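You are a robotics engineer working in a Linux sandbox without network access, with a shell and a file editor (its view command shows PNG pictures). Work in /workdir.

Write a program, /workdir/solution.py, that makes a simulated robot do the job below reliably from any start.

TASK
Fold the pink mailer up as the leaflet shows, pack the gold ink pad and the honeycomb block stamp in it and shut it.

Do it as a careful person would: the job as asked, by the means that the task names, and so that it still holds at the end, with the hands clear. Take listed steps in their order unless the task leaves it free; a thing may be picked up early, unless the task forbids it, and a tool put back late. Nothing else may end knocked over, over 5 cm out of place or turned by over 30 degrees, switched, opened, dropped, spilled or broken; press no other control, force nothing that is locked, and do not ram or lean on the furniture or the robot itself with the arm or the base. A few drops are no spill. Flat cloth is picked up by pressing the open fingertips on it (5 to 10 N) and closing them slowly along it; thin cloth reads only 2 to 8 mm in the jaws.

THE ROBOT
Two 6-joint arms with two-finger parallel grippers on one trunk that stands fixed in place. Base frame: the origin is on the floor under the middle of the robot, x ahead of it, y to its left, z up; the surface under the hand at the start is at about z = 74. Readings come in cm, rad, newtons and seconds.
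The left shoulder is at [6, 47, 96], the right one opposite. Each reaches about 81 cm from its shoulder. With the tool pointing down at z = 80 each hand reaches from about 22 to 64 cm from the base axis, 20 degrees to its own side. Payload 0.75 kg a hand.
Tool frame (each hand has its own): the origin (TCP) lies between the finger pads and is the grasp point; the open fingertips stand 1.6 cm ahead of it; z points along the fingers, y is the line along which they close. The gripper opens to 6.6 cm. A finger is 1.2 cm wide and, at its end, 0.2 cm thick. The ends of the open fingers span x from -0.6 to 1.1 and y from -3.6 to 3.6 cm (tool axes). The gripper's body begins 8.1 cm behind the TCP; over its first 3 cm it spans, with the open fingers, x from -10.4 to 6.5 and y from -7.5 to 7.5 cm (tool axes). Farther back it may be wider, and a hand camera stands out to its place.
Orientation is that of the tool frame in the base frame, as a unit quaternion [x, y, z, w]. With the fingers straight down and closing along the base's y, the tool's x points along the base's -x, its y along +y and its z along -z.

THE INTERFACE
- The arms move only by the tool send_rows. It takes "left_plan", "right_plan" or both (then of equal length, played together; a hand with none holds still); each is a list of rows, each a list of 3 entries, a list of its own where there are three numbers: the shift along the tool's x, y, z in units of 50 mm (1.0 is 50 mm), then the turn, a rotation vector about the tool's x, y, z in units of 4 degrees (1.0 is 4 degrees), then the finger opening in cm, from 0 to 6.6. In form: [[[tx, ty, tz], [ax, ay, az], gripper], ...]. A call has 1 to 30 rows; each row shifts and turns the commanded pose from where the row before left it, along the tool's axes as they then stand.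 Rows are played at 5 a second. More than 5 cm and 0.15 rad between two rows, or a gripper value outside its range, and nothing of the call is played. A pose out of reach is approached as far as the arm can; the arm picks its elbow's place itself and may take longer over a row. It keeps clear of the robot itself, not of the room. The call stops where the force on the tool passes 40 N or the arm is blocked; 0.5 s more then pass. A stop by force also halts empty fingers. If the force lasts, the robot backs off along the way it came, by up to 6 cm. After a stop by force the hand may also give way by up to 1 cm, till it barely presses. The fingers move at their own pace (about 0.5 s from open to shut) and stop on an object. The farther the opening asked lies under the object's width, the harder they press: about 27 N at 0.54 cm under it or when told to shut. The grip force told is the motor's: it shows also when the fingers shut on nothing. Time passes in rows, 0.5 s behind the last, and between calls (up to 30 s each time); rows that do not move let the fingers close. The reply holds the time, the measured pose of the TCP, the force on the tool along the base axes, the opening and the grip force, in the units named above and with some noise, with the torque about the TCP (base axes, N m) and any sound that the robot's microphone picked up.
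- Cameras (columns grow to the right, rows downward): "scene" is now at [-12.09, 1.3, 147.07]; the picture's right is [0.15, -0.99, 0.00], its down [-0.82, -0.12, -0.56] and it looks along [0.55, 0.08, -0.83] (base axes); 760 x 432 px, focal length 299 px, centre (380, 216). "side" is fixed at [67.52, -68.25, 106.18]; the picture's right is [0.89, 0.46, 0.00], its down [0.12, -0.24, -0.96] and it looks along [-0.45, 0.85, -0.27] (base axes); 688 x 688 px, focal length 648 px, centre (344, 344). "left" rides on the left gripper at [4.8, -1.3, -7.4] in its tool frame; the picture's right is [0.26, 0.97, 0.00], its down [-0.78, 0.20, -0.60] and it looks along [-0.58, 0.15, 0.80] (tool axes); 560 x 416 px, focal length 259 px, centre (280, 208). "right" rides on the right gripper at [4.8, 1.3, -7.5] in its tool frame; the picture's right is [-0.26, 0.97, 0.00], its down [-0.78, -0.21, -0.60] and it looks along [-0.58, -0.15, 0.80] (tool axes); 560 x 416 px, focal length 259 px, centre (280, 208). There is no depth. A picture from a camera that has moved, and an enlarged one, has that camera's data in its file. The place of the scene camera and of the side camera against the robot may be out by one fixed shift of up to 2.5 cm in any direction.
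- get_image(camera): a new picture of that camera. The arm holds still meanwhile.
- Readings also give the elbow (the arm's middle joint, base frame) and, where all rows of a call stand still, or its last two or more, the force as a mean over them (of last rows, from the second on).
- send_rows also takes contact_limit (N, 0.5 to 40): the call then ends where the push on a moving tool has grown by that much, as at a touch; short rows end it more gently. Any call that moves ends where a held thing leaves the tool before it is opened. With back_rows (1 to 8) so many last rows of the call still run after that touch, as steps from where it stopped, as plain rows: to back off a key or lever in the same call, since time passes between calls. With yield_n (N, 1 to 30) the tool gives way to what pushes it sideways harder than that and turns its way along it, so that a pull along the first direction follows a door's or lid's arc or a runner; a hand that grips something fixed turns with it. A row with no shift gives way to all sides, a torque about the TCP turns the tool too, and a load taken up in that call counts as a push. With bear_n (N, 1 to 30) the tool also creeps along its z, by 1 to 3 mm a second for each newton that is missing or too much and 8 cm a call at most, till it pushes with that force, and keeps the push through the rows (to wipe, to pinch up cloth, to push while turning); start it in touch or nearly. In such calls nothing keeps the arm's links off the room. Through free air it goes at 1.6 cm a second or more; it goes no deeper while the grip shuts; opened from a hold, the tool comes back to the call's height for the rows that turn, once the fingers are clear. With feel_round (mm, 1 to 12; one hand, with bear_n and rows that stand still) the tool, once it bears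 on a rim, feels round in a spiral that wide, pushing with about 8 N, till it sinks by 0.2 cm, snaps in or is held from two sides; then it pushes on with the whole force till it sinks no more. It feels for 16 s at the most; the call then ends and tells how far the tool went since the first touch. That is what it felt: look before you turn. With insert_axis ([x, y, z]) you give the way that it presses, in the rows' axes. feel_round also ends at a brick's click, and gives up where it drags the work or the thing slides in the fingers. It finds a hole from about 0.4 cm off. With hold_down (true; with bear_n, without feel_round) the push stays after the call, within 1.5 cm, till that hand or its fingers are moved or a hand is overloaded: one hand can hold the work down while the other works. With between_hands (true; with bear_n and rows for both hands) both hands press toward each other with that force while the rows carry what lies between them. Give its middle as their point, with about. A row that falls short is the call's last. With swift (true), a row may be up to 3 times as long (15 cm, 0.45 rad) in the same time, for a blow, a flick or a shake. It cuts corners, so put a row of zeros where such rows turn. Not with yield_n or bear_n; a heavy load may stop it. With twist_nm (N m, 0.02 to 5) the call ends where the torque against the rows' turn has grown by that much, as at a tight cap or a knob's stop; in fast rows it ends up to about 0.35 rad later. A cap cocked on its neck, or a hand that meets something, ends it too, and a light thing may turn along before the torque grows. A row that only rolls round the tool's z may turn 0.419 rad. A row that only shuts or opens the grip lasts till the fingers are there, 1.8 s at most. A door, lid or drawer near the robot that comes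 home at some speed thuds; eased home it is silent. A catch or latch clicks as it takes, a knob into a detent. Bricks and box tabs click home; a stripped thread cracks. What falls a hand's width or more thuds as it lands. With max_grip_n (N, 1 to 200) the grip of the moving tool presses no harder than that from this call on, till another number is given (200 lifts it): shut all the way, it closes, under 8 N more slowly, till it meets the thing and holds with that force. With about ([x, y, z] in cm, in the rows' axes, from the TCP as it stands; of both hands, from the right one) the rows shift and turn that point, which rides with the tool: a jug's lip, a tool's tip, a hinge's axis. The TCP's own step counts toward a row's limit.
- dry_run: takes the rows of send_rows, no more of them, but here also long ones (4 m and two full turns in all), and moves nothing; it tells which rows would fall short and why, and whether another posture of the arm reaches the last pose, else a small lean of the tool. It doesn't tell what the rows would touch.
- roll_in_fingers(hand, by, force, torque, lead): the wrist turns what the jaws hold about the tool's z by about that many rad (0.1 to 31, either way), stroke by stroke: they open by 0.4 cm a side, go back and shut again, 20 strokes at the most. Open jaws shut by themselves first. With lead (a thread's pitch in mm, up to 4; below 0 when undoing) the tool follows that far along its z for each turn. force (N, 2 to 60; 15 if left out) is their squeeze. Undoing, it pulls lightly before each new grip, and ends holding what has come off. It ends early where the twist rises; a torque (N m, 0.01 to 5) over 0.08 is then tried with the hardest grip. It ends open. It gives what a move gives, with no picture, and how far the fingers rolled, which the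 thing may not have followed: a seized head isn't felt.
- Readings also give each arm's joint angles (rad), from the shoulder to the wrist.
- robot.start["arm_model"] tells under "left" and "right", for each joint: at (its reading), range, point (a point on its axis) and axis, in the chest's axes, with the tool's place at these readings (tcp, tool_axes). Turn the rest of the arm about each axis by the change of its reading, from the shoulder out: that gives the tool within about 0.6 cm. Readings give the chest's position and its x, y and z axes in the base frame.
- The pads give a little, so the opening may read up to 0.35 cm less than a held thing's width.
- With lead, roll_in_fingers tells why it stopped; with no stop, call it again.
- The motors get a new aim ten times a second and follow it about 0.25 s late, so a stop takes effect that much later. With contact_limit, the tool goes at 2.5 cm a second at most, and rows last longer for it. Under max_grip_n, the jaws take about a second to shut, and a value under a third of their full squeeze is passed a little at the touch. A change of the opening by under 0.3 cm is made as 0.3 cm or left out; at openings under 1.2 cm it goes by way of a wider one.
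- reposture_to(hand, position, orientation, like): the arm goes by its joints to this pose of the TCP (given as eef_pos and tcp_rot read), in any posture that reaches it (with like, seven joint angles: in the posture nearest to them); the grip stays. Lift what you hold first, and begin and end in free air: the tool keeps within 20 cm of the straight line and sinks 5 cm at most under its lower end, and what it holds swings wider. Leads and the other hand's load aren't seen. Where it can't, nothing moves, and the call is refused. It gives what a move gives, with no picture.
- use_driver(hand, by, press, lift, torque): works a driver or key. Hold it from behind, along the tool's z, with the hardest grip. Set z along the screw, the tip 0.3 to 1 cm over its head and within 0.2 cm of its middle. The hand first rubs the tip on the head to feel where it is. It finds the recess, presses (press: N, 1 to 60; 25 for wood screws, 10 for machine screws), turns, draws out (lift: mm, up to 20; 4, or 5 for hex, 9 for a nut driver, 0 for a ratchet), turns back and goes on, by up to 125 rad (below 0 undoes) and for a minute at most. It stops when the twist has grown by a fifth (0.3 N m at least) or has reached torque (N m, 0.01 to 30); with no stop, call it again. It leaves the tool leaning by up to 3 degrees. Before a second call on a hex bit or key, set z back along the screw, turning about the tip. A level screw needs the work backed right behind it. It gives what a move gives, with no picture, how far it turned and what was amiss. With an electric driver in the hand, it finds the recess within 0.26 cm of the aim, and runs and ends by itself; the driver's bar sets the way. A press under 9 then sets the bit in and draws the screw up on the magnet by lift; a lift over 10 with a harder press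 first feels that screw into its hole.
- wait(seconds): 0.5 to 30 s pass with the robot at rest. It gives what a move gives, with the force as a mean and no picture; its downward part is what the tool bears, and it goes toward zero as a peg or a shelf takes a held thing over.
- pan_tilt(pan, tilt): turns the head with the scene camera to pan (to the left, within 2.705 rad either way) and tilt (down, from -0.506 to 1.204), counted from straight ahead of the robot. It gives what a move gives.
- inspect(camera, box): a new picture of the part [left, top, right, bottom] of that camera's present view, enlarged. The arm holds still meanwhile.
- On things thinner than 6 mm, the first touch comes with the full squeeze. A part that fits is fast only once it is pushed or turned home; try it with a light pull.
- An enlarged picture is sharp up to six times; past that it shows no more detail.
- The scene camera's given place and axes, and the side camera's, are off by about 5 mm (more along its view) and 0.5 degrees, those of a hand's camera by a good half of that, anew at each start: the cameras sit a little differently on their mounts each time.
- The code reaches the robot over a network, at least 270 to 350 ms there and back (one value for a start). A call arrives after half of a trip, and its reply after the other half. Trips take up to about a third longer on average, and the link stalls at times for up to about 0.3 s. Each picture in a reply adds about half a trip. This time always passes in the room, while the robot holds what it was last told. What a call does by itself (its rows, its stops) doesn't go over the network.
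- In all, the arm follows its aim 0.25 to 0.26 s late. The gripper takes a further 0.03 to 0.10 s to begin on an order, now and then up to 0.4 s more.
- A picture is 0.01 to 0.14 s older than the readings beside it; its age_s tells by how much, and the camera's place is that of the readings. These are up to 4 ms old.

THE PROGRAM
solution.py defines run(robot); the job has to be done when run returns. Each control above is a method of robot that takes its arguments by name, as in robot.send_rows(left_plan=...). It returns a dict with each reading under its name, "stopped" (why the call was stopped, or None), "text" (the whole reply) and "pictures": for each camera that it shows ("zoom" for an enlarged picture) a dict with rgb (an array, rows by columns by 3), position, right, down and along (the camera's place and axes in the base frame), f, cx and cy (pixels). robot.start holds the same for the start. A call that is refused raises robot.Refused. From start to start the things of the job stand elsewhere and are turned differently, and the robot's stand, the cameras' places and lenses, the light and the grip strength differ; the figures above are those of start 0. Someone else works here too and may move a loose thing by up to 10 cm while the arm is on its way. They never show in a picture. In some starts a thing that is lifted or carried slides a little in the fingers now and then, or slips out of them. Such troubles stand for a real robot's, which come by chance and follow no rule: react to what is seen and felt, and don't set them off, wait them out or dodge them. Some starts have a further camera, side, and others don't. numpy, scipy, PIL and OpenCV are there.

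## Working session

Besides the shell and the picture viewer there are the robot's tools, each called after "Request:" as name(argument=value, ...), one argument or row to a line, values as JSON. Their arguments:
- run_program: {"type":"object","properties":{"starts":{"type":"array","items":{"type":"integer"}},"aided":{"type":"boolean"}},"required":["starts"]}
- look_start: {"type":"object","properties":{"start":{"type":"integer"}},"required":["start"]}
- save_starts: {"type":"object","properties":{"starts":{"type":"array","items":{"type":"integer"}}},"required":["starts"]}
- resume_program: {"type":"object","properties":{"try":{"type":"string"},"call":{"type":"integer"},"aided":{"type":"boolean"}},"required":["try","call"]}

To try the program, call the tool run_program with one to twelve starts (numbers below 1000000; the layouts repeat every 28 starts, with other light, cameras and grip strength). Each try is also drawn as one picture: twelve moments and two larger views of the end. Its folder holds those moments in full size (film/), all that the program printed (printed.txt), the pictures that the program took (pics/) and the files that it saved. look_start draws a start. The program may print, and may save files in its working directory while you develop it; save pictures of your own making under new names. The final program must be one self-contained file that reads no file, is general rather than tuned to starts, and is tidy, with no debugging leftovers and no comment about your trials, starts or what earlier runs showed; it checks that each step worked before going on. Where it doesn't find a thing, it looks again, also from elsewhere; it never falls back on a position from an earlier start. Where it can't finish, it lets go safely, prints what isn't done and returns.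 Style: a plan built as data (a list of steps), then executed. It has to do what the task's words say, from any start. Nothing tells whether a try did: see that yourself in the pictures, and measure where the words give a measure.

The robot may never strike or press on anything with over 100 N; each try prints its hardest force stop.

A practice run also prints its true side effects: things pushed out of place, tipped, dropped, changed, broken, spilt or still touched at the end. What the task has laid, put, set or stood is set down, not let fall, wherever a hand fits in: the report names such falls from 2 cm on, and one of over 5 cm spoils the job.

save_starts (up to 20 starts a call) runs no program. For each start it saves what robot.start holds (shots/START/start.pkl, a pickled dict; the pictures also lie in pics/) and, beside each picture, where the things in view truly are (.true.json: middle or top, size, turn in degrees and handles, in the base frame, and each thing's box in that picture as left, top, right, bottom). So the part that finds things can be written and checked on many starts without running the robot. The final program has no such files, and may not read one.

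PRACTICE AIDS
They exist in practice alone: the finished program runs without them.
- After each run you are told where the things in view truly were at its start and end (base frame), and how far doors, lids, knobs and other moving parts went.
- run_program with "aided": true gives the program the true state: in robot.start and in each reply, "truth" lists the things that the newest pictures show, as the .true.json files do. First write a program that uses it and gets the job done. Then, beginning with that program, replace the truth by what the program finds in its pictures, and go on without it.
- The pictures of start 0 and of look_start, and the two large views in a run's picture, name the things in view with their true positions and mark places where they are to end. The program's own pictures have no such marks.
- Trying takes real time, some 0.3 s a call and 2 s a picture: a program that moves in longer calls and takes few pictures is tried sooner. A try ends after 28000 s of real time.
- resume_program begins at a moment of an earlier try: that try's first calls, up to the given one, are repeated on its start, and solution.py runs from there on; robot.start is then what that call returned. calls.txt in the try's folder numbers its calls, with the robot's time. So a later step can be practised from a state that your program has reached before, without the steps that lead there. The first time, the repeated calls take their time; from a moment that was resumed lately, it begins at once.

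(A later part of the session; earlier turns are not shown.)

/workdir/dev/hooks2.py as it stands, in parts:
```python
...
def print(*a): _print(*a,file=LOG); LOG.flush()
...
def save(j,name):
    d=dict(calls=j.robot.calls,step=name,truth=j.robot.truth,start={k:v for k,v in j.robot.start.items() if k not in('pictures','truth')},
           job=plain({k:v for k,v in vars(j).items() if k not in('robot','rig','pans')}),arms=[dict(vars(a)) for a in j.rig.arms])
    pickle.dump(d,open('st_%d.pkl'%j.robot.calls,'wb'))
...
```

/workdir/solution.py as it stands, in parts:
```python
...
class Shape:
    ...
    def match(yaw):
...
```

View /workdir/dev/ends_a.png

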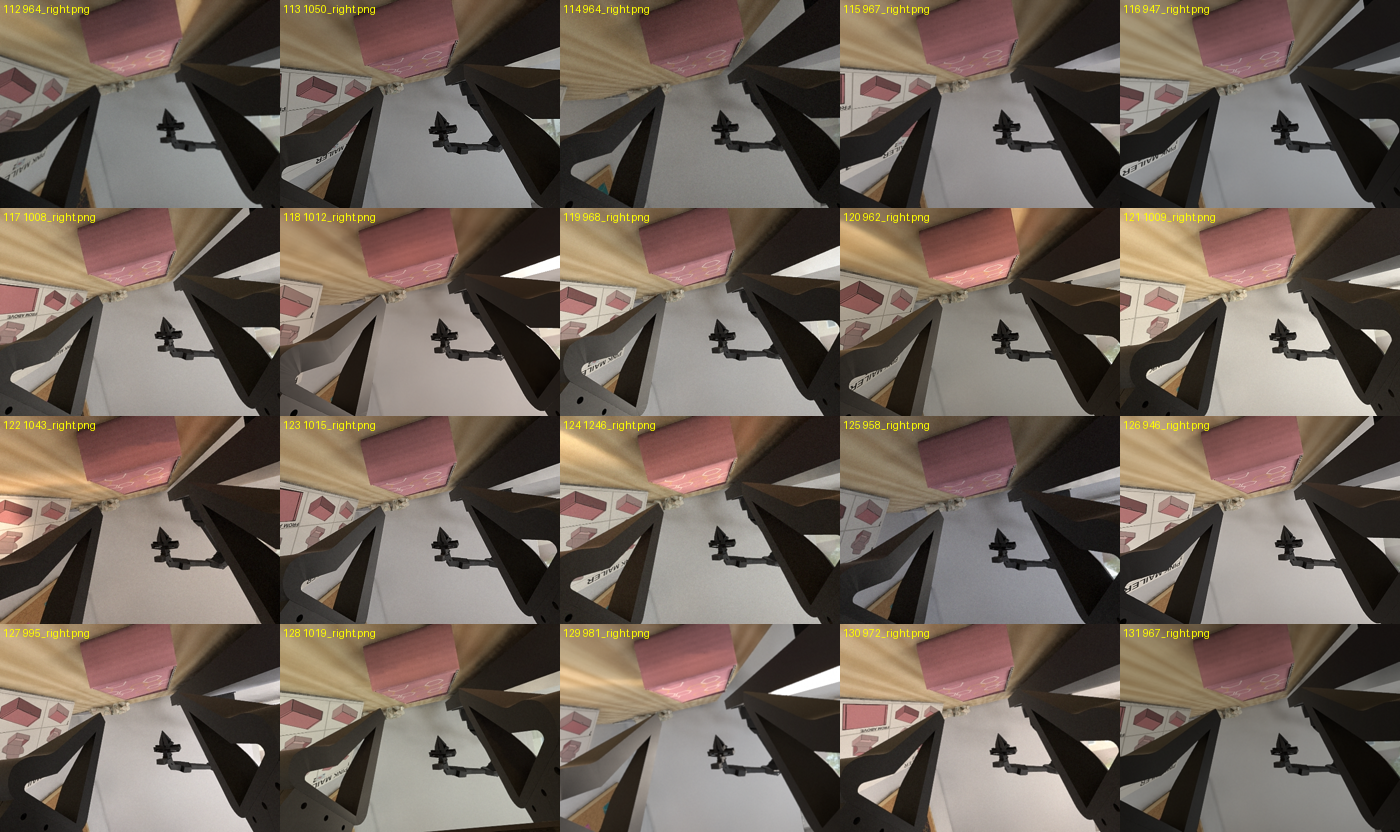

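Request:
run_program(
  starts=[132,133,134,135,136,137,138,139],
)

```text
start 132: the program ran to its end; ended at 1310 s after 915 calls; force stops 0; side effects: none; picture: runs/099_start132/film.png
truly, at the start (base frame, cm): pink mailer middle [28.2, 12.9, 74.1], turned -125.0 degrees; gold ink pad middle [39.7, 41.1, 74.9], turned 39.0 degrees; pink mailer inside top [28.6, 12.7, 74.3], turned -125.0 degrees; honeycomb block stamp middle [31.2, -17.9, 74.9], turned 4.0 degrees; pink mailer right back ear middle [28.7, -1.6, 74.1], turned to 0.0 degrees (shut 90.0, open 0.0); pink mailer right outer wall middle [21.1, 2.8, 74.1], turned to -0.0 degrees (shut 90.0, open 0.0); pink mailer back wall middle [35.6, 7.8, 74.1], turned to -0.0 degrees (shut 90.0, open 0.0); pink mailer right wall top middle [19.1, 0.1, 74.1], turned to 0.0 degrees (shut 90.0, open 0.0); pink mailer right lid wing middle [36.8, -5.9, 74.1], turned to 0.0 degrees (shut 90.0, open 0.0); pink mailer right inner wall middle [17.2, -2.7, 74.1], turned to 0.0 degrees (shut 90.0, open 0.0); pink mailer lid middle [42.7, 2.7, 74.1], turned to -0.0 degrees (shut 90.0, open 0.0); pink mailer right front ear middle [14.3, 8.6, 74.1], turned to -0.0 degrees (shut 90.0, open 0.0); pink mailer front wall middle [20.9, 18.1, 74.1], turned to 0.0 degrees (shut 90.0, open 0.0); pink mailer left inner wall middle [39.3, 28.6, 74.1], turned to 0.0 degrees (shut 90.0, open 0.0); pink mailer left wall top middle [37.3, 25.8, 74.1], turned to 0.0 degrees (shut 90.0, open 0.0); pink mailer left outer wall middle [35.4, 23.1, 74.1], turned to -0.0 degrees (shut 90.0, open 0.0)
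truly, at the end (base frame, cm): pink mailer middle [34.2, -3.3, 74.1], turned -86.0 degrees; gold ink pad middle [34.3, 0.3, 75.2], turned -87.0 degrees; pink mailer inside top [34.6, -3.3, 74.3], turned -86.0 degrees; honeycomb block stamp middle [34.3, -6.6, 75.2], turned 95.0 degrees; pink mailer right wall top middle [34.8, -12.3, 80.3], turned to 82.0 degrees (shut 90.0, open 0.0); pink mailer right front ear middle [31.5, -12.5, 77.1], turned to 89.5 degrees (shut 90.0, open 0.0); pink mailer right outer wall middle [34.8, -12.7, 77.2], turned to 89.6 degrees (shut 90.0, open 0.0); pink mailer right inner wall middle [34.8, -12.0, 77.3], turned to 97.2 degrees (shut 90.0, open 0.0); pink mailer right lid wing middle [34.7, -11.3, 77.8], turned to 94.9 degrees (shut 90.0, open 0.0); pink mailer right back ear middle [38.0, -12.1, 77.0], turned to 89.5 degrees (shut 90.0, open 0.0); pink mailer left wall top middle [33.6, 5.7, 80.3], turned to 80.5 degrees (shut 90.0, open 0.0); pink mailer left outer wall middle [33.6, 6.0, 77.2], turned to 89.6 degrees (shut 90.0, open 0.0); pink mailer left front ear middle [30.3, 5.4, 77.1], turned to 89.5 degrees (shut 90.0, open 0.0); pink mailer left inner wall middle [33.6, 5.3, 77.4], turned to 98.7 degrees (shut 90.0, open 0.0); pink mailer left back ear middle [36.8, 5.9, 77.0], turned to 89.5 degrees (shut 90.0, open 0.0); pink mailer lid middle [34.2, -3.3, 80.0], turned to 91.1 degrees (shut 90.0, open 0.0)
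truly, parts that move: pink mailer right back ear turns from 90 (shut) to 0 (open) degrees: 0 at the start, -12.4 to 140.3 on the way, 89.5 at the end; pink mailer right outer wall turns from 90 (shut) to 0 (open) degrees: -0 at the start, -0.1 to 96.7 on the way, 89.6 at the end; pink mailer back wall turns from 90 (shut) to 0 (open) degrees: -0 at the start, -0 to 132.6 on the way, 91.2 at the end; pink mailer right wall top turns from 90 (shut) to 0 (open) degrees: 0 at the start, 0 to 97.4 on the way, 82 at the end; pink mailer right lid wing turns from 90 (shut) to 0 (open) degrees: 0 at the start, -22.5 to 172 on the way, 94.9 at the end; pink mailer right inner wall turns from 90 (shut) to 0 (open) degrees: 0 at the start, 0 to 109 on the way, 97.2 at the end; pink mailer lid turns from 90 (shut) to 0 (open) degrees: -0 at the start, -7.4 to 91.1 on the way, 91.1 at the end; pink mailer right front ear turns from 90 (shut) to 0 (open) degrees: -0 at the start, -18.4 to 147.3 on the way, 89.5 at the end
The mailer is folded, packed and shut.

start 133: the program ran to its end; ended at 1397 s after 950 calls; force stops 0; side effects: none; picture: runs/099_start133/film.png
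truly, at the start (base frame, cm): pink mailer middle [29.9, 4.0, 74.1], turned -60.0 degrees; gold ink pad middle [34.6, 35.7, 74.9], turned 146.0 degrees; pink mailer inside top [30.2, 4.2, 74.3], turned -60.0 degrees; honeycomb block stamp middle [40.0, -22.8, 74.9], turned -111.0 degrees; pink mailer right outer wall middle [36.1, -6.7, 74.1], turned to -0.0 degrees (shut 90.0, open 0.0); pink mailer right wall top middle [37.8, -9.7, 74.1], turned to 0.0 degrees (shut 90.0, open 0.0); pink mailer right front ear middle [28.1, -10.5, 74.1], turned to -0.0 degrees (shut 90.0, open 0.0); pink mailer right inner wall middle [39.5, -12.5, 74.1], turned to 0.0 degrees (shut 90.0, open 0.0); pink mailer right back ear middle [43.3, -1.6, 74.1], turned to 0.0 degrees (shut 90.0, open 0.0); pink mailer front wall middle [22.2, -0.5, 74.1], turned to 0.0 degrees (shut 90.0, open 0.0); pink mailer left lid wing middle [40.1, 22.0, 74.1], turned to 0.0 degrees (shut 90.0, open 0.0); pink mailer back wall middle [37.6, 8.5, 74.1], turned to -0.0 degrees (shut 90.0, open 0.0); pink mailer left back ear middle [31.7, 18.5, 74.1], turned to 0.0 degrees (shut 90.0, open 0.0); pink mailer lid middle [45.2, 12.9, 74.1], turned to -0.0 degrees (shut 90.0, open 0.0); pink mailer right lid wing middle [50.6, 3.9, 74.1], turned to 0.0 degrees (shut 90.0, open 0.0); pink mailer left outer wall middle [23.7, 14.7, 74.1], turned to -0.0 degrees (shut 90.0, open 0.0)
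truly, at the end (base frame, cm): pink mailer middle [32.7, -3.8, 74.1], turned -86.0 degrees; gold ink pad middle [33.0, -0.2, 75.2], turned 94.0 degrees; pink mailer inside top [33.1, -3.7, 74.3], turned -86.0 degrees; honeycomb block stamp middle [33.1, -7.3, 75.2], turned -86.0 degrees; pink mailer right wall top middle [33.3, -12.8, 80.3], turned to 82.0 degrees (shut 90.0, open 0.0); pink mailer right front ear middle [30.0, -13.0, 77.1], turned to 89.5 degrees (shut 90.0, open 0.0); pink mailer right outer wall middle [33.4, -13.1, 77.2], turned to 89.6 degrees (shut 90.0, open 0.0); pink mailer right inner wall middle [33.3, -12.4, 77.3], turned to 97.3 degrees (shut 90.0, open 0.0); pink mailer right lid wing middle [33.3, -11.8, 77.8], turned to 94.6 degrees (shut 90.0, open 0.0); pink mailer right back ear middle [36.5, -12.5, 77.0], turned to 89.5 degrees (shut 90.0, open 0.0); pink mailer left wall top middle [32.1, 5.2, 80.3], turned to 79.9 degrees (shut 90.0, open 0.0); pink mailer left outer wall middle [32.0, 5.6, 77.2], turned to 89.6 degrees (shut 90.0, open 0.0); pink mailer left front ear middle [28.7, 5.0, 77.1], turned to 89.5 degrees (shut 90.0, open 0.0); pink mailer left inner wall middle [32.1, 4.9, 77.4], turned to 99.3 degrees (shut 90.0, open 0.0); pink mailer left back ear middle [35.3, 5.5, 77.0], turned to 89.5 degrees (shut 90.0, open 0.0); pink mailer lid middle [32.7, -3.8, 80.0], turned to 91.1 degrees (shut 90.0, open 0.0)
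truly, parts that move: pink mailer right outer wall turns from 90 (shut) to 0 (open) degrees: -0 at the start, -0.1 to 94.2 on the way, 89.6 at the end; pink mailer right wall top turns from 90 (shut) to 0 (open) degrees: 0 at the start, 0 to 98.6 on the way, 82 at the end; pink mailer right front ear turns from 90 (shut) to 0 (open) degrees: -0 at the start, -20.4 to 145.1 on the way, 89.5 at the end; pink mailer right inner wall turns from 90 (shut) to 0 (open) degrees: 0 at the start, -0.1 to 110 on the way, 97.3 at the end; pink mailer right back ear turns from 90 (shut) to 0 (open) degrees: 0 at the start, -13 to 136.8 on the way, 89.5 at the end; pink mailer front wall turns from 90 (shut) to 0 (open) degrees: 0 at the start, 0 to 143.8 on the way, 89.1 at the end; pink mailer left lid wing turns from 90 (shut) to 0 (open) degrees: 0 at the start, 0 to 172 on the way, 95 at the end; pink mailer back wall turns from 90 (shut) to 0 (open) degrees: -0 at the start, -0 to 131.5 on the way, 91.2 at the end
The mailer is folded, packed and shut.

start 134: the program ran to its end; ended at 1364 s after 964 calls; force stops 0; side effects: none; picture: runs/099_start134/film.png
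truly, at the start (base frame, cm): pink mailer middle [33.8, -11.6, 74.1], turned -104.0 degrees; gold ink pad middle [37.1, 26.1, 74.9], turned -11.0 degrees; pink mailer inside top [34.2, -11.7, 74.3], turned -104.0 degrees; honeycomb block stamp middle [45.4, -35.6, 74.9], turned -175.0 degrees; pink mailer left front ear middle [28.1, 1.8, 74.1], turned to -0.0 degrees (shut 90.0, open 0.0); pink mailer right outer wall middle [30.9, -23.6, 74.1], turned to -0.0 degrees (shut 90.0, open 0.0); pink mailer left outer wall middle [36.8, 0.5, 74.1], turned to -0.0 degrees (shut 90.0, open 0.0); pink mailer right wall top middle [30.1, -26.9, 74.1], turned to 0.0 degrees (shut 90.0, open 0.0); pink mailer left wall top middle [37.6, 3.7, 74.1], turned to 0.0 degrees (shut 90.0, open 0.0); pink mailer right back ear middle [39.6, -25.0, 74.1], turned to 0.0 degrees (shut 90.0, open 0.0); pink mailer right inner wall middle [29.3, -30.1, 74.1], turned to 0.0 degrees (shut 90.0, open 0.0); pink mailer left inner wall middle [38.4, 7.0, 74.1], turned to 0.0 degrees (shut 90.0, open 0.0); pink mailer front wall middle [25.2, -9.4, 74.1], turned to 0.0 degrees (shut 90.0, open 0.0); pink mailer right front ear middle [22.5, -20.7, 74.1], turned to -0.0 degrees (shut 90.0, open 0.0); pink mailer back wall middle [42.5, -13.7, 74.1], turned to -0.0 degrees (shut 90.0, open 0.0); pink mailer right lid wing middle [48.7, -26.0, 74.1], turned to 0.0 degrees (shut 90.0, open 0.0)
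truly, at the end (base frame, cm): pink mailer middle [34.5, -3.3, 74.1], turned -84.0 degrees; gold ink pad middle [34.4, 0.2, 75.2], turned -85.0 degrees; pink mailer inside top [34.9, -3.3, 74.3], turned -84.0 degrees; honeycomb block stamp middle [35.5, -6.8, 75.2], turned -85.0 degrees; pink mailer right wall top middle [35.4, -12.3, 80.3], turned to 82.3 degrees (shut 90.0, open 0.0); pink mailer right front ear middle [32.1, -12.6, 77.1], turned to 89.5 degrees (shut 90.0, open 0.0); pink mailer right outer wall middle [35.5, -12.6, 77.2], turned to 89.6 degrees (shut 90.0, open 0.0); pink mailer right inner wall middle [35.4, -11.9, 77.3], turned to 97.0 degrees (shut 90.0, open 0.0); pink mailer right lid wing middle [35.3, -11.2, 77.8], turned to 95.3 degrees (shut 90.0, open 0.0); pink mailer right back ear middle [38.6, -11.9, 77.0], turned to 89.5 degrees (shut 90.0, open 0.0); pink mailer left wall top middle [33.6, 5.7, 80.3], turned to 80.0 degrees (shut 90.0, open 0.0); pink mailer left outer wall middle [33.6, 6.0, 77.2], turned to 89.6 degrees (shut 90.0, open 0.0); pink mailer left front ear middle [30.3, 5.3, 77.1], turned to 89.5 degrees (shut 90.0, open 0.0); pink mailer left inner wall middle [33.7, 5.3, 77.4], turned to 99.2 degrees (shut 90.0, open 0.0); pink mailer left back ear middle [36.8, 6.0, 77.0], turned to 89.5 degrees (shut 90.0, open 0.0); pink mailer lid middle [34.6, -3.3, 80.0], turned to 91.1 degrees (shut 90.0, open 0.0)
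truly, parts that move: pink mailer left front ear turns from 90 (shut) to 0 (open) degrees: -0 at the start, -22 to 157.2 on the way, 89.5 at the end; pink mailer right outer wall turns from 90 (shut) to 0 (open) degrees: -0 at the start, -0.1 to 96 on the way, 89.6 at the end; pink mailer left outer wall turns from 90 (shut) to 0 (open) degrees: -0 at the start, -0.2 to 90.4 on the way, 89.6 at the end; pink mailer right wall top turns from 90 (shut) to 0 (open) degrees: 0 at the start, 0 to 98.9 on the way, 82.3 at the end; pink mailer left wall top turns from 90 (shut) to 0 (open) degrees: 0 at the start, 0 to 98.6 on the way, 80 at the end; pink mailer right back ear turns from 90 (shut) to 0 (open) degrees: 0 at the start, -10.1 to 143.3 on the way, 89.5 at the end; pink mailer right inner wall turns from 90 (shut) to 0 (open) degrees: 0 at the start, 0 to 108.2 on the way, 97 at the end; pink mailer left inner wall turns from 90 (shut) to 0 (open) degrees: 0 at the start, -1 to 108.4 on the way, 99.2 at the end
Could not move the gold ink pad out of the way: the gold ink pad is not where it was
The mailer is folded, packed and shut.

start 135: the program ran to its end; ended at 1394 s after 962 calls; force stops 0; side effects: none; picture: runs/099_start135/film.png
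truly, at the start (base frame, cm): pink mailer middle [30.2, -8.0, 74.1], turned -53.0 degrees; gold ink pad middle [47.6, 22.6, 74.9], turned -143.0 degrees; pink mailer inside top [30.5, -7.8, 74.3], turned -53.0 degrees; honeycomb block stamp middle [47.8, -33.8, 74.9], turned -92.0 degrees; pink mailer left back ear middle [30.4, 6.6, 74.1], turned to 0.0 degrees (shut 90.0, open 0.0); pink mailer left lid wing middle [38.3, 11.0, 74.1], turned to 0.0 degrees (shut 90.0, open 0.0); pink mailer back wall middle [37.4, -2.7, 74.1], turned to -0.0 degrees (shut 90.0, open 0.0); pink mailer lid middle [44.5, 2.6, 74.1], turned to -0.0 degrees (shut 90.0, open 0.0); pink mailer right inner wall middle [41.6, -23.4, 74.1], turned to 0.0 degrees (shut 90.0, open 0.0); pink mailer left outer wall middle [22.9, 2.0, 74.1], turned to -0.0 degrees (shut 90.0, open 0.0); pink mailer right wall top middle [39.6, -20.7, 74.1], turned to 0.0 degrees (shut 90.0, open 0.0); pink mailer left wall top middle [20.8, 4.7, 74.1], turned to 0.0 degrees (shut 90.0, open 0.0); pink mailer right outer wall middle [37.6, -18.0, 74.1], turned to -0.0 degrees (shut 90.0, open 0.0); pink mailer right front ear middle [30.0, -22.6, 74.1], turned to -0.0 degrees (shut 90.0, open 0.0); pink mailer left inner wall middle [18.9, 7.4, 74.1], turned to 0.0 degrees (shut 90.0, open 0.0); pink mailer tuck flap middle [51.3, 7.6, 74.1], turned to -0.0 degrees (shut 90.0, open 0.0)
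truly, at the end (base frame, cm): pink mailer middle [34.0, -3.7, 74.1], turned -85.0 degrees; gold ink pad middle [34.0, -0.2, 75.2], turned 93.0 degrees; pink mailer inside top [34.4, -3.7, 74.3], turned -85.0 degrees; honeycomb block stamp middle [35.1, -7.2, 75.2], turned -85.0 degrees; pink mailer right wall top middle [34.7, -12.7, 80.3], turned to 82.1 degrees (shut 90.0, open 0.0); pink mailer right front ear middle [31.4, -13.0, 77.1], turned to 89.5 degrees (shut 90.0, open 0.0); pink mailer right outer wall middle [34.7, -13.0, 77.2], turned to 89.6 degrees (shut 90.0, open 0.0); pink mailer right inner wall middle [34.7, -12.3, 77.3], turned to 97.2 degrees (shut 90.0, open 0.0); pink mailer right lid wing middle [34.7, -11.7, 77.8], turned to 95.3 degrees (shut 90.0, open 0.0); pink mailer right back ear middle [37.9, -12.4, 77.0], turned to 89.5 degrees (shut 90.0, open 0.0); pink mailer left wall top middle [33.2, 5.3, 80.3], turned to 80.7 degrees (shut 90.0, open 0.0); pink mailer lid middle [34.0, -3.7, 80.0], turned to 91.1 degrees (shut 90.0, open 0.0); pink mailer left outer wall middle [33.2, 5.6, 77.2], turned to 89.6 degrees (shut 90.0, open 0.0); pink mailer left front ear middle [29.9, 5.0, 77.1], turned to 89.5 degrees (shut 90.0, open 0.0); pink mailer left inner wall middle [33.3, 4.9, 77.4], turned to 98.6 degrees (shut 90.0, open 0.0); pink mailer front wall middle [28.1, -4.2, 77.2], turned to 89.2 degrees (shut 90.0, open 0.0)
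truly, parts that move: pink mailer left back ear turns from 90 (shut) to 0 (open) degrees: 0 at the start, -0.1 to 162.5 on the way, 89.5 at the end; pink mailer left lid wing turns from 90 (shut) to 0 (open) degrees: 0 at the start, -1.3 to 172 on the way, 95 at the end; pink mailer back wall turns from 90 (shut) to 0 (open) degrees: -0 at the start, -0 to 131.3 on the way, 91.2 at the end; pink mailer lid turns from 90 (shut) to 0 (open) degrees: -0 at the start, -3.8 to 91.1 on the way, 91.1 at the end; pink mailer right inner wall turns from 90 (shut) to 0 (open) degrees: 0 at the start, 0 to 106.6 on the way, 97.2 at the end; pink mailer left outer wall turns from 90 (shut) to 0 (open) degrees: -0 at the start, -0.1 to 90.4 on the way, 89.6 at the end; pink mailer right wall top turns from 90 (shut) to 0 (open) degrees: 0 at the start, 0 to 95.5 on the way, 82.1 at the end; pink mailer left wall top turns from 90 (shut) to 0 (open) degrees: 0 at the start, 0 to 99 on the way, 80.7 at the end
The mailer is folded, packed and shut.

start 136: the program ran to its end; ended at 1380 s after 984 calls; force stops 0; side effects: none; picture: runs/099_start136/film.png
truly, at the start (base frame, cm): pink mailer middle [31.8, 19.3, 74.1], turned -112.0 degrees; gold ink pad middle [36.3, 46.3, 74.9], turned -81.0 degrees; pink mailer inside top [32.2, 19.1, 74.3], turned -112.0 degrees; honeycomb block stamp middle [42.9, -21.5, 74.9], turned 142.0 degrees; pink mailer right inner wall middle [24.6, 1.6, 74.1], turned to 0.0 degrees (shut 90.0, open 0.0); pink mailer right wall top middle [25.8, 4.7, 74.1], turned to 0.0 degrees (shut 90.0, open 0.0); pink mailer right outer wall middle [27.1, 7.8, 74.1], turned to -0.0 degrees (shut 90.0, open 0.0); pink mailer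 right back ear middle [35.6, 5.2, 74.1], turned to 0.0 degrees (shut 90.0, open 0.0); pink mailer right front ear middle [19.3, 11.9, 74.1], turned to -0.0 degrees (shut 90.0, open 0.0); pink mailer right lid wing middle [44.4, 2.8, 74.1], turned to 0.0 degrees (shut 90.0, open 0.0); pink mailer back wall middle [40.1, 15.9, 74.1], turned to -0.0 degrees (shut 90.0, open 0.0); pink mailer front wall middle [23.6, 22.7, 74.1], turned to 0.0 degrees (shut 90.0, open 0.0); pink mailer lid middle [48.3, 12.5, 74.1], turned to -0.0 degrees (shut 90.0, open 0.0); pink mailer left inner wall middle [39.1, 37.0, 74.1], turned to 0.0 degrees (shut 90.0, open 0.0); pink mailer left wall top middle [37.9, 33.9, 74.1], turned to 0.0 degrees (shut 90.0, open 0.0); pink mailer left front ear middle [28.1, 33.4, 74.1], turned to -0.0 degrees (shut 90.0, open 0.0)
truly, at the end (base frame, cm): pink mailer middle [34.9, -3.8, 74.1], turned -85.0 degrees; gold ink pad middle [35.2, -0.3, 75.2], turned -86.0 degrees; pink mailer inside top [35.3, -3.8, 74.3], turned -85.0 degrees; honeycomb block stamp middle [35.3, -7.3, 75.2], turned -85.0 degrees; pink mailer right wall top middle [35.7, -12.8, 80.3], turned to 81.7 degrees (shut 90.0, open 0.0); pink mailer right front ear middle [32.4, -13.1, 77.1], turned to 89.5 degrees (shut 90.0, open 0.0); pink mailer right outer wall middle [35.8, -13.2, 77.2], turned to 89.6 degrees (shut 90.0, open 0.0); pink mailer right inner wall middle [35.7, -12.4, 77.3], turned to 97.6 degrees (shut 90.0, open 0.0); pink mailer right lid wing middle [35.7, -11.8, 77.8], turned to 94.4 degrees (shut 90.0, open 0.0); pink mailer right back ear middle [38.9, -12.5, 77.0], turned to 89.5 degrees (shut 90.0, open 0.0); pink mailer left wall top middle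 [34.2, 5.1, 80.3], turned to 80.6 degrees (shut 90.0, open 0.0); pink mailer left outer wall middle [34.1, 5.5, 77.2], turned to 89.6 degrees (shut 90.0, open 0.0); pink mailer lid middle [35.0, -3.8, 80.0], turned to 91.0 degrees (shut 90.0, open 0.0); pink mailer left front ear middle [30.8, 4.9, 77.1], turned to 89.5 degrees (shut 90.0, open 0.0); pink mailer left inner wall middle [34.2, 4.8, 77.4], turned to 98.6 degrees (shut 90.0, open 0.0); pink mailer left back ear middle [37.4, 5.4, 77.0], turned to 89.5 degrees (shut 90.0, open 0.0)
truly, parts that move: pink mailer right inner wall turns from 90 (shut) to 0 (open) degrees: 0 at the start, 0 to 109.5 on the way, 97.6 at the end; pink mailer right wall top turns from 90 (shut) to 0 (open) degrees: 0 at the start, 0 to 98.6 on the way, 81.7 at the end; pink mailer right outer wall turns from 90 (shut) to 0 (open) degrees: -0 at the start, -0.1 to 95.5 on the way, 89.6 at the end; pink mailer right back ear turns from 90 (shut) to 0 (open) degrees: 0 at the start, -13.3 to 143.9 on the way, 89.5 at the end; pink mailer right front ear turns from 90 (shut) to 0 (open) degrees: -0 at the start, -19.3 to 144.4 on the way, 89.5 at the end; pink mailer right lid wing turns from 90 (shut) to 0 (open) degrees: 0 at the start, -24.5 to 172 on the way, 94.4 at the end; pink mailer back wall turns from 90 (shut) to 0 (open) degrees: -0 at the start, -0 to 133.1 on the way, 91.3 at the end; pink mailer front wall turns from 90 (shut) to 0 (open) degrees: 0 at the start, 0 to 143.4 on the way, 89.1 at the end
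The mailer is folded, packed and shut.

start 137: the program ran to its end; ended at 1413 s after 969 calls; force stops 0; side effects: none; picture: runs/099_start137/film.png
truly, at the start (base frame, cm): pink mailer middle [36.5, -8.2, 74.1], turned -109.0 degrees; gold ink pad middle [51.6, 23.6, 74.9], turned -27.0 degrees; pink mailer inside top [36.9, -8.3, 74.3], turned -109.0 degrees; honeycomb block stamp middle [51.0, -37.2, 74.9], turned 4.0 degrees; pink mailer left front ear middle [31.9, 5.6, 74.1], turned to -0.0 degrees (shut 90.0, open 0.0); pink mailer left wall top middle [41.6, 6.8, 74.1], turned to 0.0 degrees (shut 90.0, open 0.0); pink mailer left outer wall middle [40.5, 3.6, 74.1], turned to -0.0 degrees (shut 90.0, open 0.0); pink mailer left inner wall middle [42.7, 9.9, 74.1], turned to 0.0 degrees (shut 90.0, open 0.0); pink mailer front wall middle [28.1, -5.3, 74.1], turned to 0.0 degrees (shut 90.0, open 0.0); pink mailer right outer wall middle [32.6, -19.9, 74.1], turned to -0.0 degrees (shut 90.0, open 0.0); pink mailer right front ear middle [24.5, -16.4, 74.1], turned to -0.0 degrees (shut 90.0, open 0.0); pink mailer left back ear middle [48.6, 0.0, 74.1], turned to 0.0 degrees (shut 90.0, open 0.0); pink mailer right wall top middle [31.5, -23.1, 74.1], turned to 0.0 degrees (shut 90.0, open 0.0); pink mailer right inner wall middle [30.4, -26.3, 74.1], turned to 0.0 degrees (shut 90.0, open 0.0); pink mailer right back ear middle [41.2, -22.0, 74.1], turned to 0.0 degrees (shut 90.0, open 0.0); pink mailer back wall middle [45.0, -11.0, 74.1], turned to -0.0 degrees (shut 90.0, open 0.0)
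truly, at the end (base frame, cm): pink mailer middle [33.3, -3.7, 74.1], turned -85.0 degrees; gold ink pad middle [33.7, 0.0, 75.2], turned -85.0 degrees; pink mailer inside top [33.7, -3.6, 74.3], turned -85.0 degrees; honeycomb block stamp middle [33.7, -7.1, 75.2], turned 95.0 degrees; pink mailer right wall top middle [34.1, -12.7, 80.3], turned to 82.2 degrees (shut 90.0, open 0.0); pink mailer right front ear middle [30.8, -13.0, 77.1], turned to 89.5 degrees (shut 90.0, open 0.0); pink mailer right outer wall middle [34.2, -13.0, 77.2], turned to 89.6 degrees (shut 90.0, open 0.0); pink mailer right inner wall middle [34.1, -12.3, 77.3], turned to 97.0 degrees (shut 90.0, open 0.0); pink mailer right lid wing middle [34.1, -11.7, 77.8], turned to 94.5 degrees (shut 90.0, open 0.0); pink mailer right back ear middle [37.3, -12.4, 77.0], turned to 89.5 degrees (shut 90.0, open 0.0); pink mailer left wall top middle [32.5, 5.3, 80.3], turned to 80.6 degrees (shut 90.0, open 0.0); pink mailer left outer wall middle [32.5, 5.6, 77.2], turned to 89.6 degrees (shut 90.0, open 0.0); pink mailer left front ear middle [29.2, 5.0, 77.1], turned to 89.5 degrees (shut 90.0, open 0.0); pink mailer left back ear middle [35.7, 5.6, 77.0], turned to 89.5 degrees (shut 90.0, open 0.0); pink mailer left inner wall middle [32.5, 4.9, 77.4], turned to 98.6 degrees (shut 90.0, open 0.0); pink mailer lid middle [33.3, -3.7, 80.0], turned to 91.1 degrees (shut 90.0, open 0.0)
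truly, parts that move: pink mailer left front ear turns from 90 (shut) to 0 (open) degrees: -0 at the start, -18.2 to 152.2 on the way, 89.5 at the end; pink mailer left wall top turns from 90 (shut) to 0 (open) degrees: 0 at the start, 0 to 95.5 on the way, 80.6 at the end; pink mailer left outer wall turns from 90 (shut) to 0 (open) degrees: -0 at the start, -0.2 to 90.4 on the way, 89.6 at the end; pink mailer left inner wall turns from 90 (shut) to 0 (open) degrees: 0 at the start, -1.5 to 114.9 on the way, 98.6 at the end; pink mailer front wall turns from 90 (shut) to 0 (open) degrees: 0 at the start, 0 to 143.6 on the way, 89.1 at the end; pink mailer right outer wall turns from 90 (shut) to 0 (open) degrees: -0 at the start, -0.1 to 92.2 on the way, 89.6 at the end; pink mailer right front ear turns from 90 (shut) to 0 (open) degrees: -0 at the start, -19.9 to 144.9 on the way, 89.5 at the end; pink mailer left back ear turns from 90 (shut) to 0 (open) degrees: 0 at the start, -0.1 to 159.2 on the way, 89.5 at the end
The mailer is folded, packed and shut.

start 138: the program ran to its end; ended at 1376 s after 967 calls; force stops 0; side effects: none; picture: runs/099_start138/film.png
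truly, at the start (base frame, cm): pink mailer middle [36.3, 9.0, 74.1], turned -75.0 degrees; gold ink pad middle [50.1, 33.1, 74.9], turned 103.0 degrees; pink mailer inside top [36.7, 9.1, 74.3], turned -75.0 degrees; honeycomb block stamp middle [41.5, -29.4, 74.9], turned -62.0 degrees; pink mailer right front ear middle [30.9, -4.5, 74.1], turned to -0.0 degrees (shut 90.0, open 0.0); pink mailer right wall top middle [40.5, -6.2, 74.1], turned to 0.0 degrees (shut 90.0, open 0.0); pink mailer right outer wall middle [39.6, -3.0, 74.1], turned to -0.0 degrees (shut 90.0, open 0.0); pink mailer right inner wall middle [41.4, -9.4, 74.1], turned to 0.0 degrees (shut 90.0, open 0.0); pink mailer front wall middle [27.7, 6.7, 74.1], turned to 0.0 degrees (shut 90.0, open 0.0); pink mailer right back ear middle [47.9, 0.1, 74.1], turned to 0.0 degrees (shut 90.0, open 0.0); pink mailer back wall middle [45.0, 11.4, 74.1], turned to -0.0 degrees (shut 90.0, open 0.0); pink mailer left back ear middle [41.8, 22.5, 74.1], turned to 0.0 degrees (shut 90.0, open 0.0); pink mailer left lid wing middle [50.8, 23.8, 74.1], turned to 0.0 degrees (shut 90.0, open 0.0); pink mailer left inner wall middle [31.3, 27.4, 74.1], turned to 0.0 degrees (shut 90.0, open 0.0); pink mailer left wall top middle [32.2, 24.2, 74.1], turned to 0.0 degrees (shut 90.0, open 0.0); pink mailer right lid wing middle [56.3, 3.6, 74.1], turned to 0.0 degrees (shut 90.0, open 0.0)
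truly, at the end (base frame, cm): pink mailer middle [33.8, -4.4, 74.1], turned -85.0 degrees; gold ink pad middle [34.5, -0.9, 75.2], turned 96.0 degrees; pink mailer inside top [34.2, -4.4, 74.3], turned -85.0 degrees; honeycomb block stamp middle [34.4, -7.7, 75.2], turned 95.0 degrees; pink mailer right wall top middle [34.6, -13.4, 80.3], turned to 81.8 degrees (shut 90.0, open 0.0); pink mailer right front ear middle [31.3, -13.7, 77.1], turned to 89.5 degrees (shut 90.0, open 0.0); pink mailer right outer wall middle [34.6, -13.7, 77.2], turned to 89.6 degrees (shut 90.0, open 0.0); pink mailer right inner wall middle [34.5, -13.0, 77.3], turned to 97.4 degrees (shut 90.0, open 0.0); pink mailer right lid wing middle [34.5, -12.3, 77.8], turned to 95.6 degrees (shut 90.0, open 0.0); pink mailer right back ear middle [37.8, -13.1, 77.0], turned to 89.5 degrees (shut 90.0, open 0.0); pink mailer left wall top middle [33.0, 4.6, 80.3], turned to 80.7 degrees (shut 90.0, open 0.0); pink mailer lid middle [33.8, -4.4, 80.0], turned to 91.0 degrees (shut 90.0, open 0.0); pink mailer left outer wall middle [33.0, 4.9, 77.2], turned to 89.6 degrees (shut 90.0, open 0.0); pink mailer left front ear middle [29.7, 4.3, 77.1], turned to 89.5 degrees (shut 90.0, open 0.0); pink mailer left inner wall middle [33.1, 4.2, 77.4], turned to 98.5 degrees (shut 90.0, open 0.0); pink mailer left back ear middle [36.2, 4.9, 77.0], turned to 89.5 degrees (shut 90.0, open 0.0)
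truly, parts that move: pink mailer right front ear turns from 90 (shut) to 0 (open) degrees: -0 at the start, -19.8 to 149.8 on the way, 89.5 at the end; pink mailer right wall top turns from 90 (shut) to 0 (open) degrees: 0 at the start, 0 to 98.2 on the way, 81.8 at the end; pink mailer right outer wall turns from 90 (shut) to 0 (open) degrees: -0 at the start, -0.1 to 97.8 on the way, 89.6 at the end; pink mailer right inner wall turns from 90 (shut) to 0 (open) degrees: 0 at the start, -0.1 to 111.4 on the way, 97.4 at the end; pink mailer front wall turns from 90 (shut) to 0 (open) degrees: 0 at the start, 0 to 143.6 on the way, 89.1 at the end; pink mailer right back ear turns from 90 (shut) to 0 (open) degrees: 0 at the start, -11.8 to 142.5 on the way, 89.5 at the end; pink mailer back wall turns from 90 (shut) to 0 (open) degrees: -0 at the start, -0 to 130.7 on the way, 91.3 at the end; pink mailer left back ear turns from 90 (shut) to 0 (open) degrees: 0 at the start, -0.1 to 161.7 on the way, 89.5 at the end
Could not move the honeycomb block stamp out of the way: the honeycomb block stamp is not where it was
The mailer is folded, packed and shut.

start 139: the program ran to its end; ended at 1391 s after 962 calls; force stops 0; side effects: none; picture: runs/099_start139/film.png
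truly, at the start (base frame, cm): pink mailer middle [29.8, 3.5, 74.1], turned -56.0 degrees; gold ink pad middle [33.8, 34.5, 74.9], turned 130.0 degrees; pink mailer inside top [30.1, 3.8, 74.3], turned -56.0 degrees; honeycomb block stamp middle [42.4, -25.8, 74.9], turned -135.0 degrees; pink mailer right inner wall middle [40.4, -12.4, 74.1], turned to 0.0 degrees (shut 90.0, open 0.0); pink mailer right wall top middle [38.5, -9.6, 74.1], turned to 0.0 degrees (shut 90.0, open 0.0); pink mailer right outer wall middle [36.7, -6.8, 74.1], turned to -0.0 degrees (shut 90.0, open 0.0); pink mailer right front ear middle [28.9, -11.0, 74.1], turned to -0.0 degrees (shut 90.0, open 0.0); pink mailer left lid wing middle [38.8, 22.1, 74.1], turned to 0.0 degrees (shut 90.0, open 0.0); pink mailer right back ear middle [43.5, -1.2, 74.1], turned to 0.0 degrees (shut 90.0, open 0.0); pink mailer left back ear middle [30.6, 18.1, 74.1], turned to 0.0 degrees (shut 90.0, open 0.0); pink mailer lid middle [44.5, 13.4, 74.1], turned to -0.0 degrees (shut 90.0, open 0.0); pink mailer back wall middle [37.2, 8.5, 74.1], turned to -0.0 degrees (shut 90.0, open 0.0); pink mailer tuck flap middle [51.5, 18.1, 74.1], turned to -0.0 degrees (shut 90.0, open 0.0); pink mailer left outer wall middle [22.9, 13.8, 74.1], turned to -0.0 degrees (shut 90.0, open 0.0); pink mailer left wall top middle [21.0, 16.7, 74.1], turned to 0.0 degrees (shut 90.0, open 0.0)
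truly, at the end (base frame, cm): pink mailer middle [34.6, -3.3, 74.1], turned -87.0 degrees; gold ink pad middle [35.2, 0.3, 75.2], turned 94.0 degrees; pink mailer inside top [35.0, -3.3, 74.3], turned -87.0 degrees; honeycomb block stamp middle [35.0, -6.9, 75.2], turned -88.0 degrees; pink mailer right wall top middle [35.1, -12.3, 80.3], turned to 82.8 degrees (shut 90.0, open 0.0); pink mailer right front ear middle [31.8, -12.5, 77.1], turned to 89.5 degrees (shut 90.0, open 0.0); pink mailer right outer wall middle [35.1, -12.6, 77.2], turned to 89.6 degrees (shut 90.0, open 0.0); pink mailer right inner wall middle [35.1, -11.9, 77.3], turned to 96.5 degrees (shut 90.0, open 0.0); pink mailer right lid wing middle [35.1, -11.3, 77.8], turned to 95.0 degrees (shut 90.0, open 0.0); pink mailer right back ear middle [38.3, -12.1, 77.0], turned to 89.5 degrees (shut 90.0, open 0.0); pink mailer left wall top middle [34.2, 5.7, 80.3], turned to 81.7 degrees (shut 90.0, open 0.0); pink mailer left outer wall middle [34.1, 6.0, 77.2], turned to 89.6 degrees (shut 90.0, open 0.0); pink mailer left front ear middle [30.8, 5.5, 77.1], turned to 89.5 degrees (shut 90.0, open 0.0); pink mailer left inner wall middle [34.2, 5.3, 77.3], turned to 97.6 degrees (shut 90.0, open 0.0); pink mailer left back ear middle [37.4, 5.9, 77.0], turned to 89.5 degrees (shut 90.0, open 0.0); pink mailer lid middle [34.7, -3.3, 80.0], turned to 91.0 degrees (shut 90.0, open 0.0)
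truly, parts that move: pink mailer right inner wall turns from 90 (shut) to 0 (open) degrees: 0 at the start, -0.1 to 109.4 on the way, 96.5 at the end; pink mailer right wall top turns from 90 (shut) to 0 (open) degrees: 0 at the start, 0 to 99 on the way, 82.8 at the end; pink mailer right outer wall turns from 90 (shut) to 0 (open) degrees: -0 at the start, -0.1 to 96.3 on the way, 89.6 at the end; pink mailer right front ear turns from 90 (shut) to 0 (open) degrees: -0 at the start, -20 to 143.5 on the way, 89.5 at the end; pink mailer left lid wing turns from 90 (shut) to 0 (open) degrees: 0 at the start, -2.2 to 172 on the way, 94.4 at the end; pink mailer right back ear turns from 90 (shut) to 0 (open) degrees: 0 at the start, -11.7 to 144.2 on the way, 89.5 at the end; pink mailer left back ear turns from 90 (shut) to 0 (open) degrees: 0 at the start, -0.1 to 162.4 on the way, 89.5 at the end; pink mailer lid turns from 90 (shut) to 0 (open) degrees: -0 at the start, -6 to 91.1 on the way, 91 at the end
Could not pack the honeycomb block stamp: stopped in row 12 (right hand): the held thing left the tool; the commanded pose is now the measured one
The mailer is folded, packed and shut.
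```

```bash
cd /workdir
cmp solution.py dev/final_v1.py && cmp solution.py runs/099_start139/solution.py && echo unchanged
grep -n -i -E "truth|open\(|pickle|\.pkl|start [0-9]|run [0-9]|debug|TODO|imwrite|\.save\(|trial|earlier|tried|seen in" solution.py; grep -n "^import\|^from\|print(" solution.py
python3 -m pyflakes solution.py 2>&1 | head
echo; grep -c "not where it was" runs/09[6-9]*/printed.txt | grep -v ":0" | wc -l;  grep -h "Could not" runs/09[6-9]*/printed.txt | sort | uniq -c | cut -c1-150
python3 - <<'E'
import glob,os,re
fs=sorted(glob.glob('runs/099_start139/pics/*.png'),key=lambda f:int(re.match(r'(\d+)',os.path.basename(f)).group(1)))
print([os.path.basename(f)[:-4] for f in fs[-32:]])
E
```

```text
unchanged
221:        Rows that would fall short, and the rest after a stop by force, are tried with lighter pushes."""
797:HEAD_PANS = (0.0, 0.25, -0.25)            # tried in turn if the blank is not found
1583:# be tried, whether the job can go on without it, and where the mailer has to lie for it.
6:import re
7:from collections import namedtuple
8:from functools import partial
9:from itertools import cycle
11:import cv2
12:import numpy as np
13:from scipy.ndimage import map_coordinates
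14:from scipy.optimize import least_squares, minimize
15:from scipy.spatial.transform import Rotation
781:        pattern = cv2.GaussianBlur(np.float32(item.print(points)), (0, 0), 0.8)
1575:            print(f"Could not take the lid down: {trouble}")
1665:        print(f"Could not {step.name}: {trouble}")
1690:            print(f"Cannot go on: {trouble}")
1699:        print("Not done: " + "; ".join(step.name for step in undone))
1701:        print("The mailer is folded, packed and shut.")
python3.13: No module named pyflakes

9
      4 Could not move the gold ink pad out of the way: the gold ink pad is not where it was
      2 Could not move the honeycomb block stamp out of the way: the honeycomb block stamp is not where it was
      1 Could not pack the gold ink pad: the gold ink pad is not where it was
      1 Could not pack the honeycomb block stamp: stopped in row 12 (right hand): the held thing left the tool; the commanded pose is now the measured
      2 Could not pack the honeycomb block stamp: the honeycomb block stamp is not where it was
      1 Could not raise the left side: the side flap stays flat
['717_zoom', '730_left', '737_zoom', '738_zoom', '746_right', '752_right', '771_zoom', '774_zoom', '777_zoom', '794_zoom', '795_zoom', '803_right', '809_right', '822_zoom', '834_right', '841_zoom', '844_zoom', '847_zoom', '867_zoom', '870_zoom', '873_zoom', '894_zoom', '897_zoom', '900_zoom', '932_zoom', '935_zoom', '938_zoom', '970_zoom', '973_zoom', '1015_zoom', '1019_right', '1024_zoom']
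```

View /workdir/runs/099_start139/film.png

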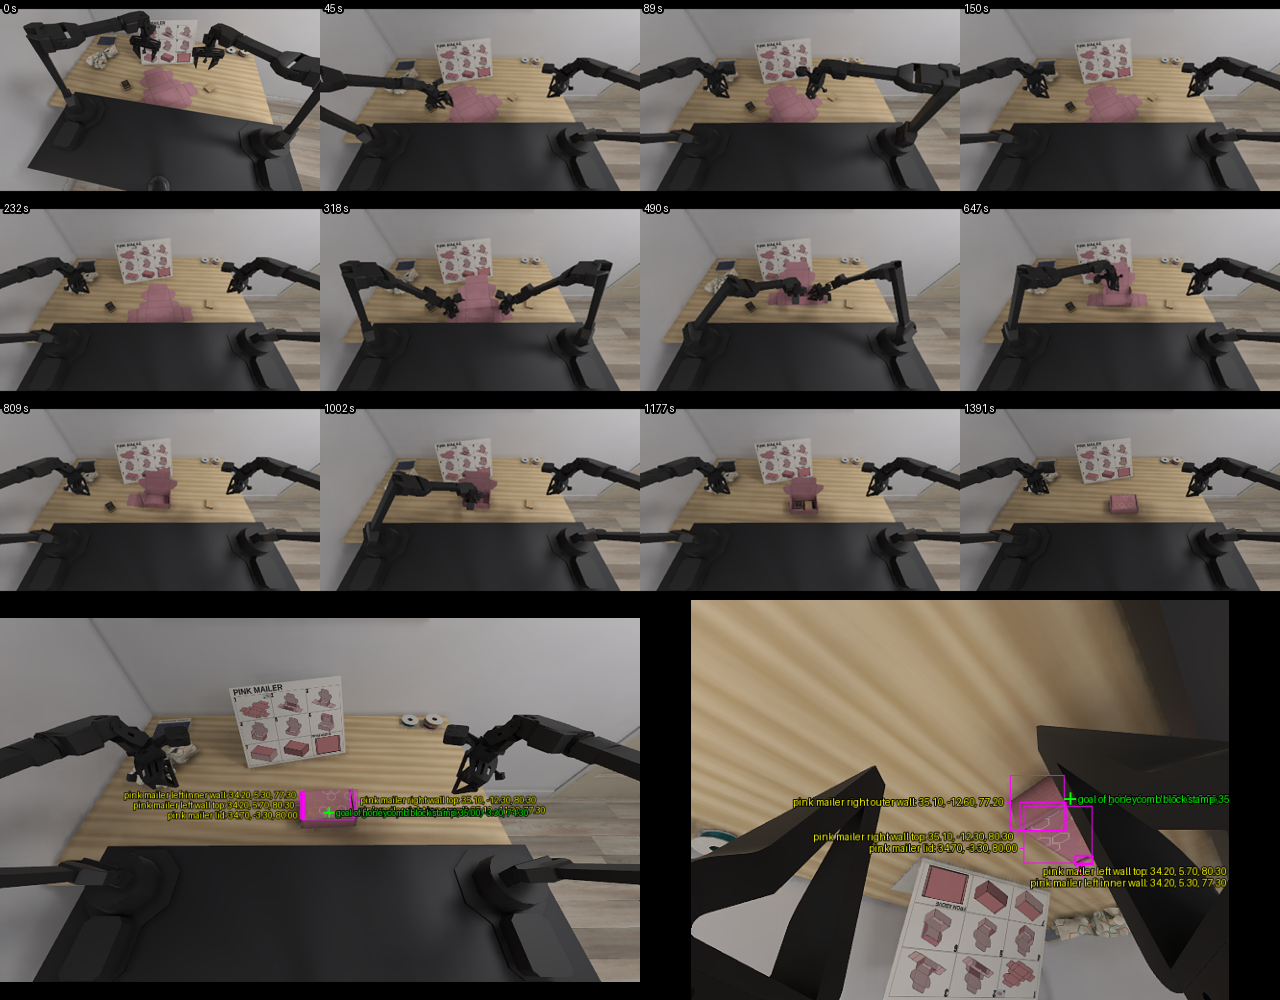

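```bash
cd /workdir; python3 - <<'E'
from PIL import Image, ImageDraw
n=['738_zoom','746_right','752_right','795_zoom','803_right','809_right']
m=Image.new('RGB',(420*3,312*2))
for i,k in enumerate(n):
    im=Image.open(f'runs/099_start139/pics/{k}.png').convert('RGB').resize((420,312))
    ImageDraw.Draw(im).text((3,3),k,fill=(255,255,0)); m.paste(im,(420*(i%3),312*(i//3)))
m.save('dev/slip139.png')
E
```

```text
(no output)
```

View /workdir/dev/slip139.png

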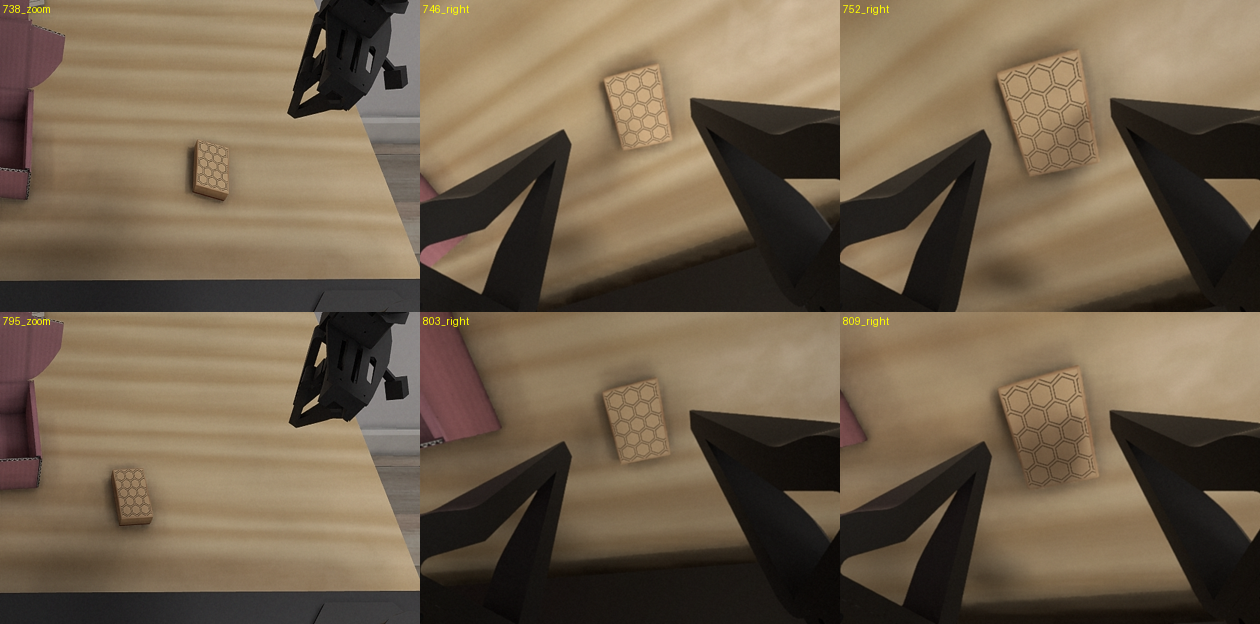

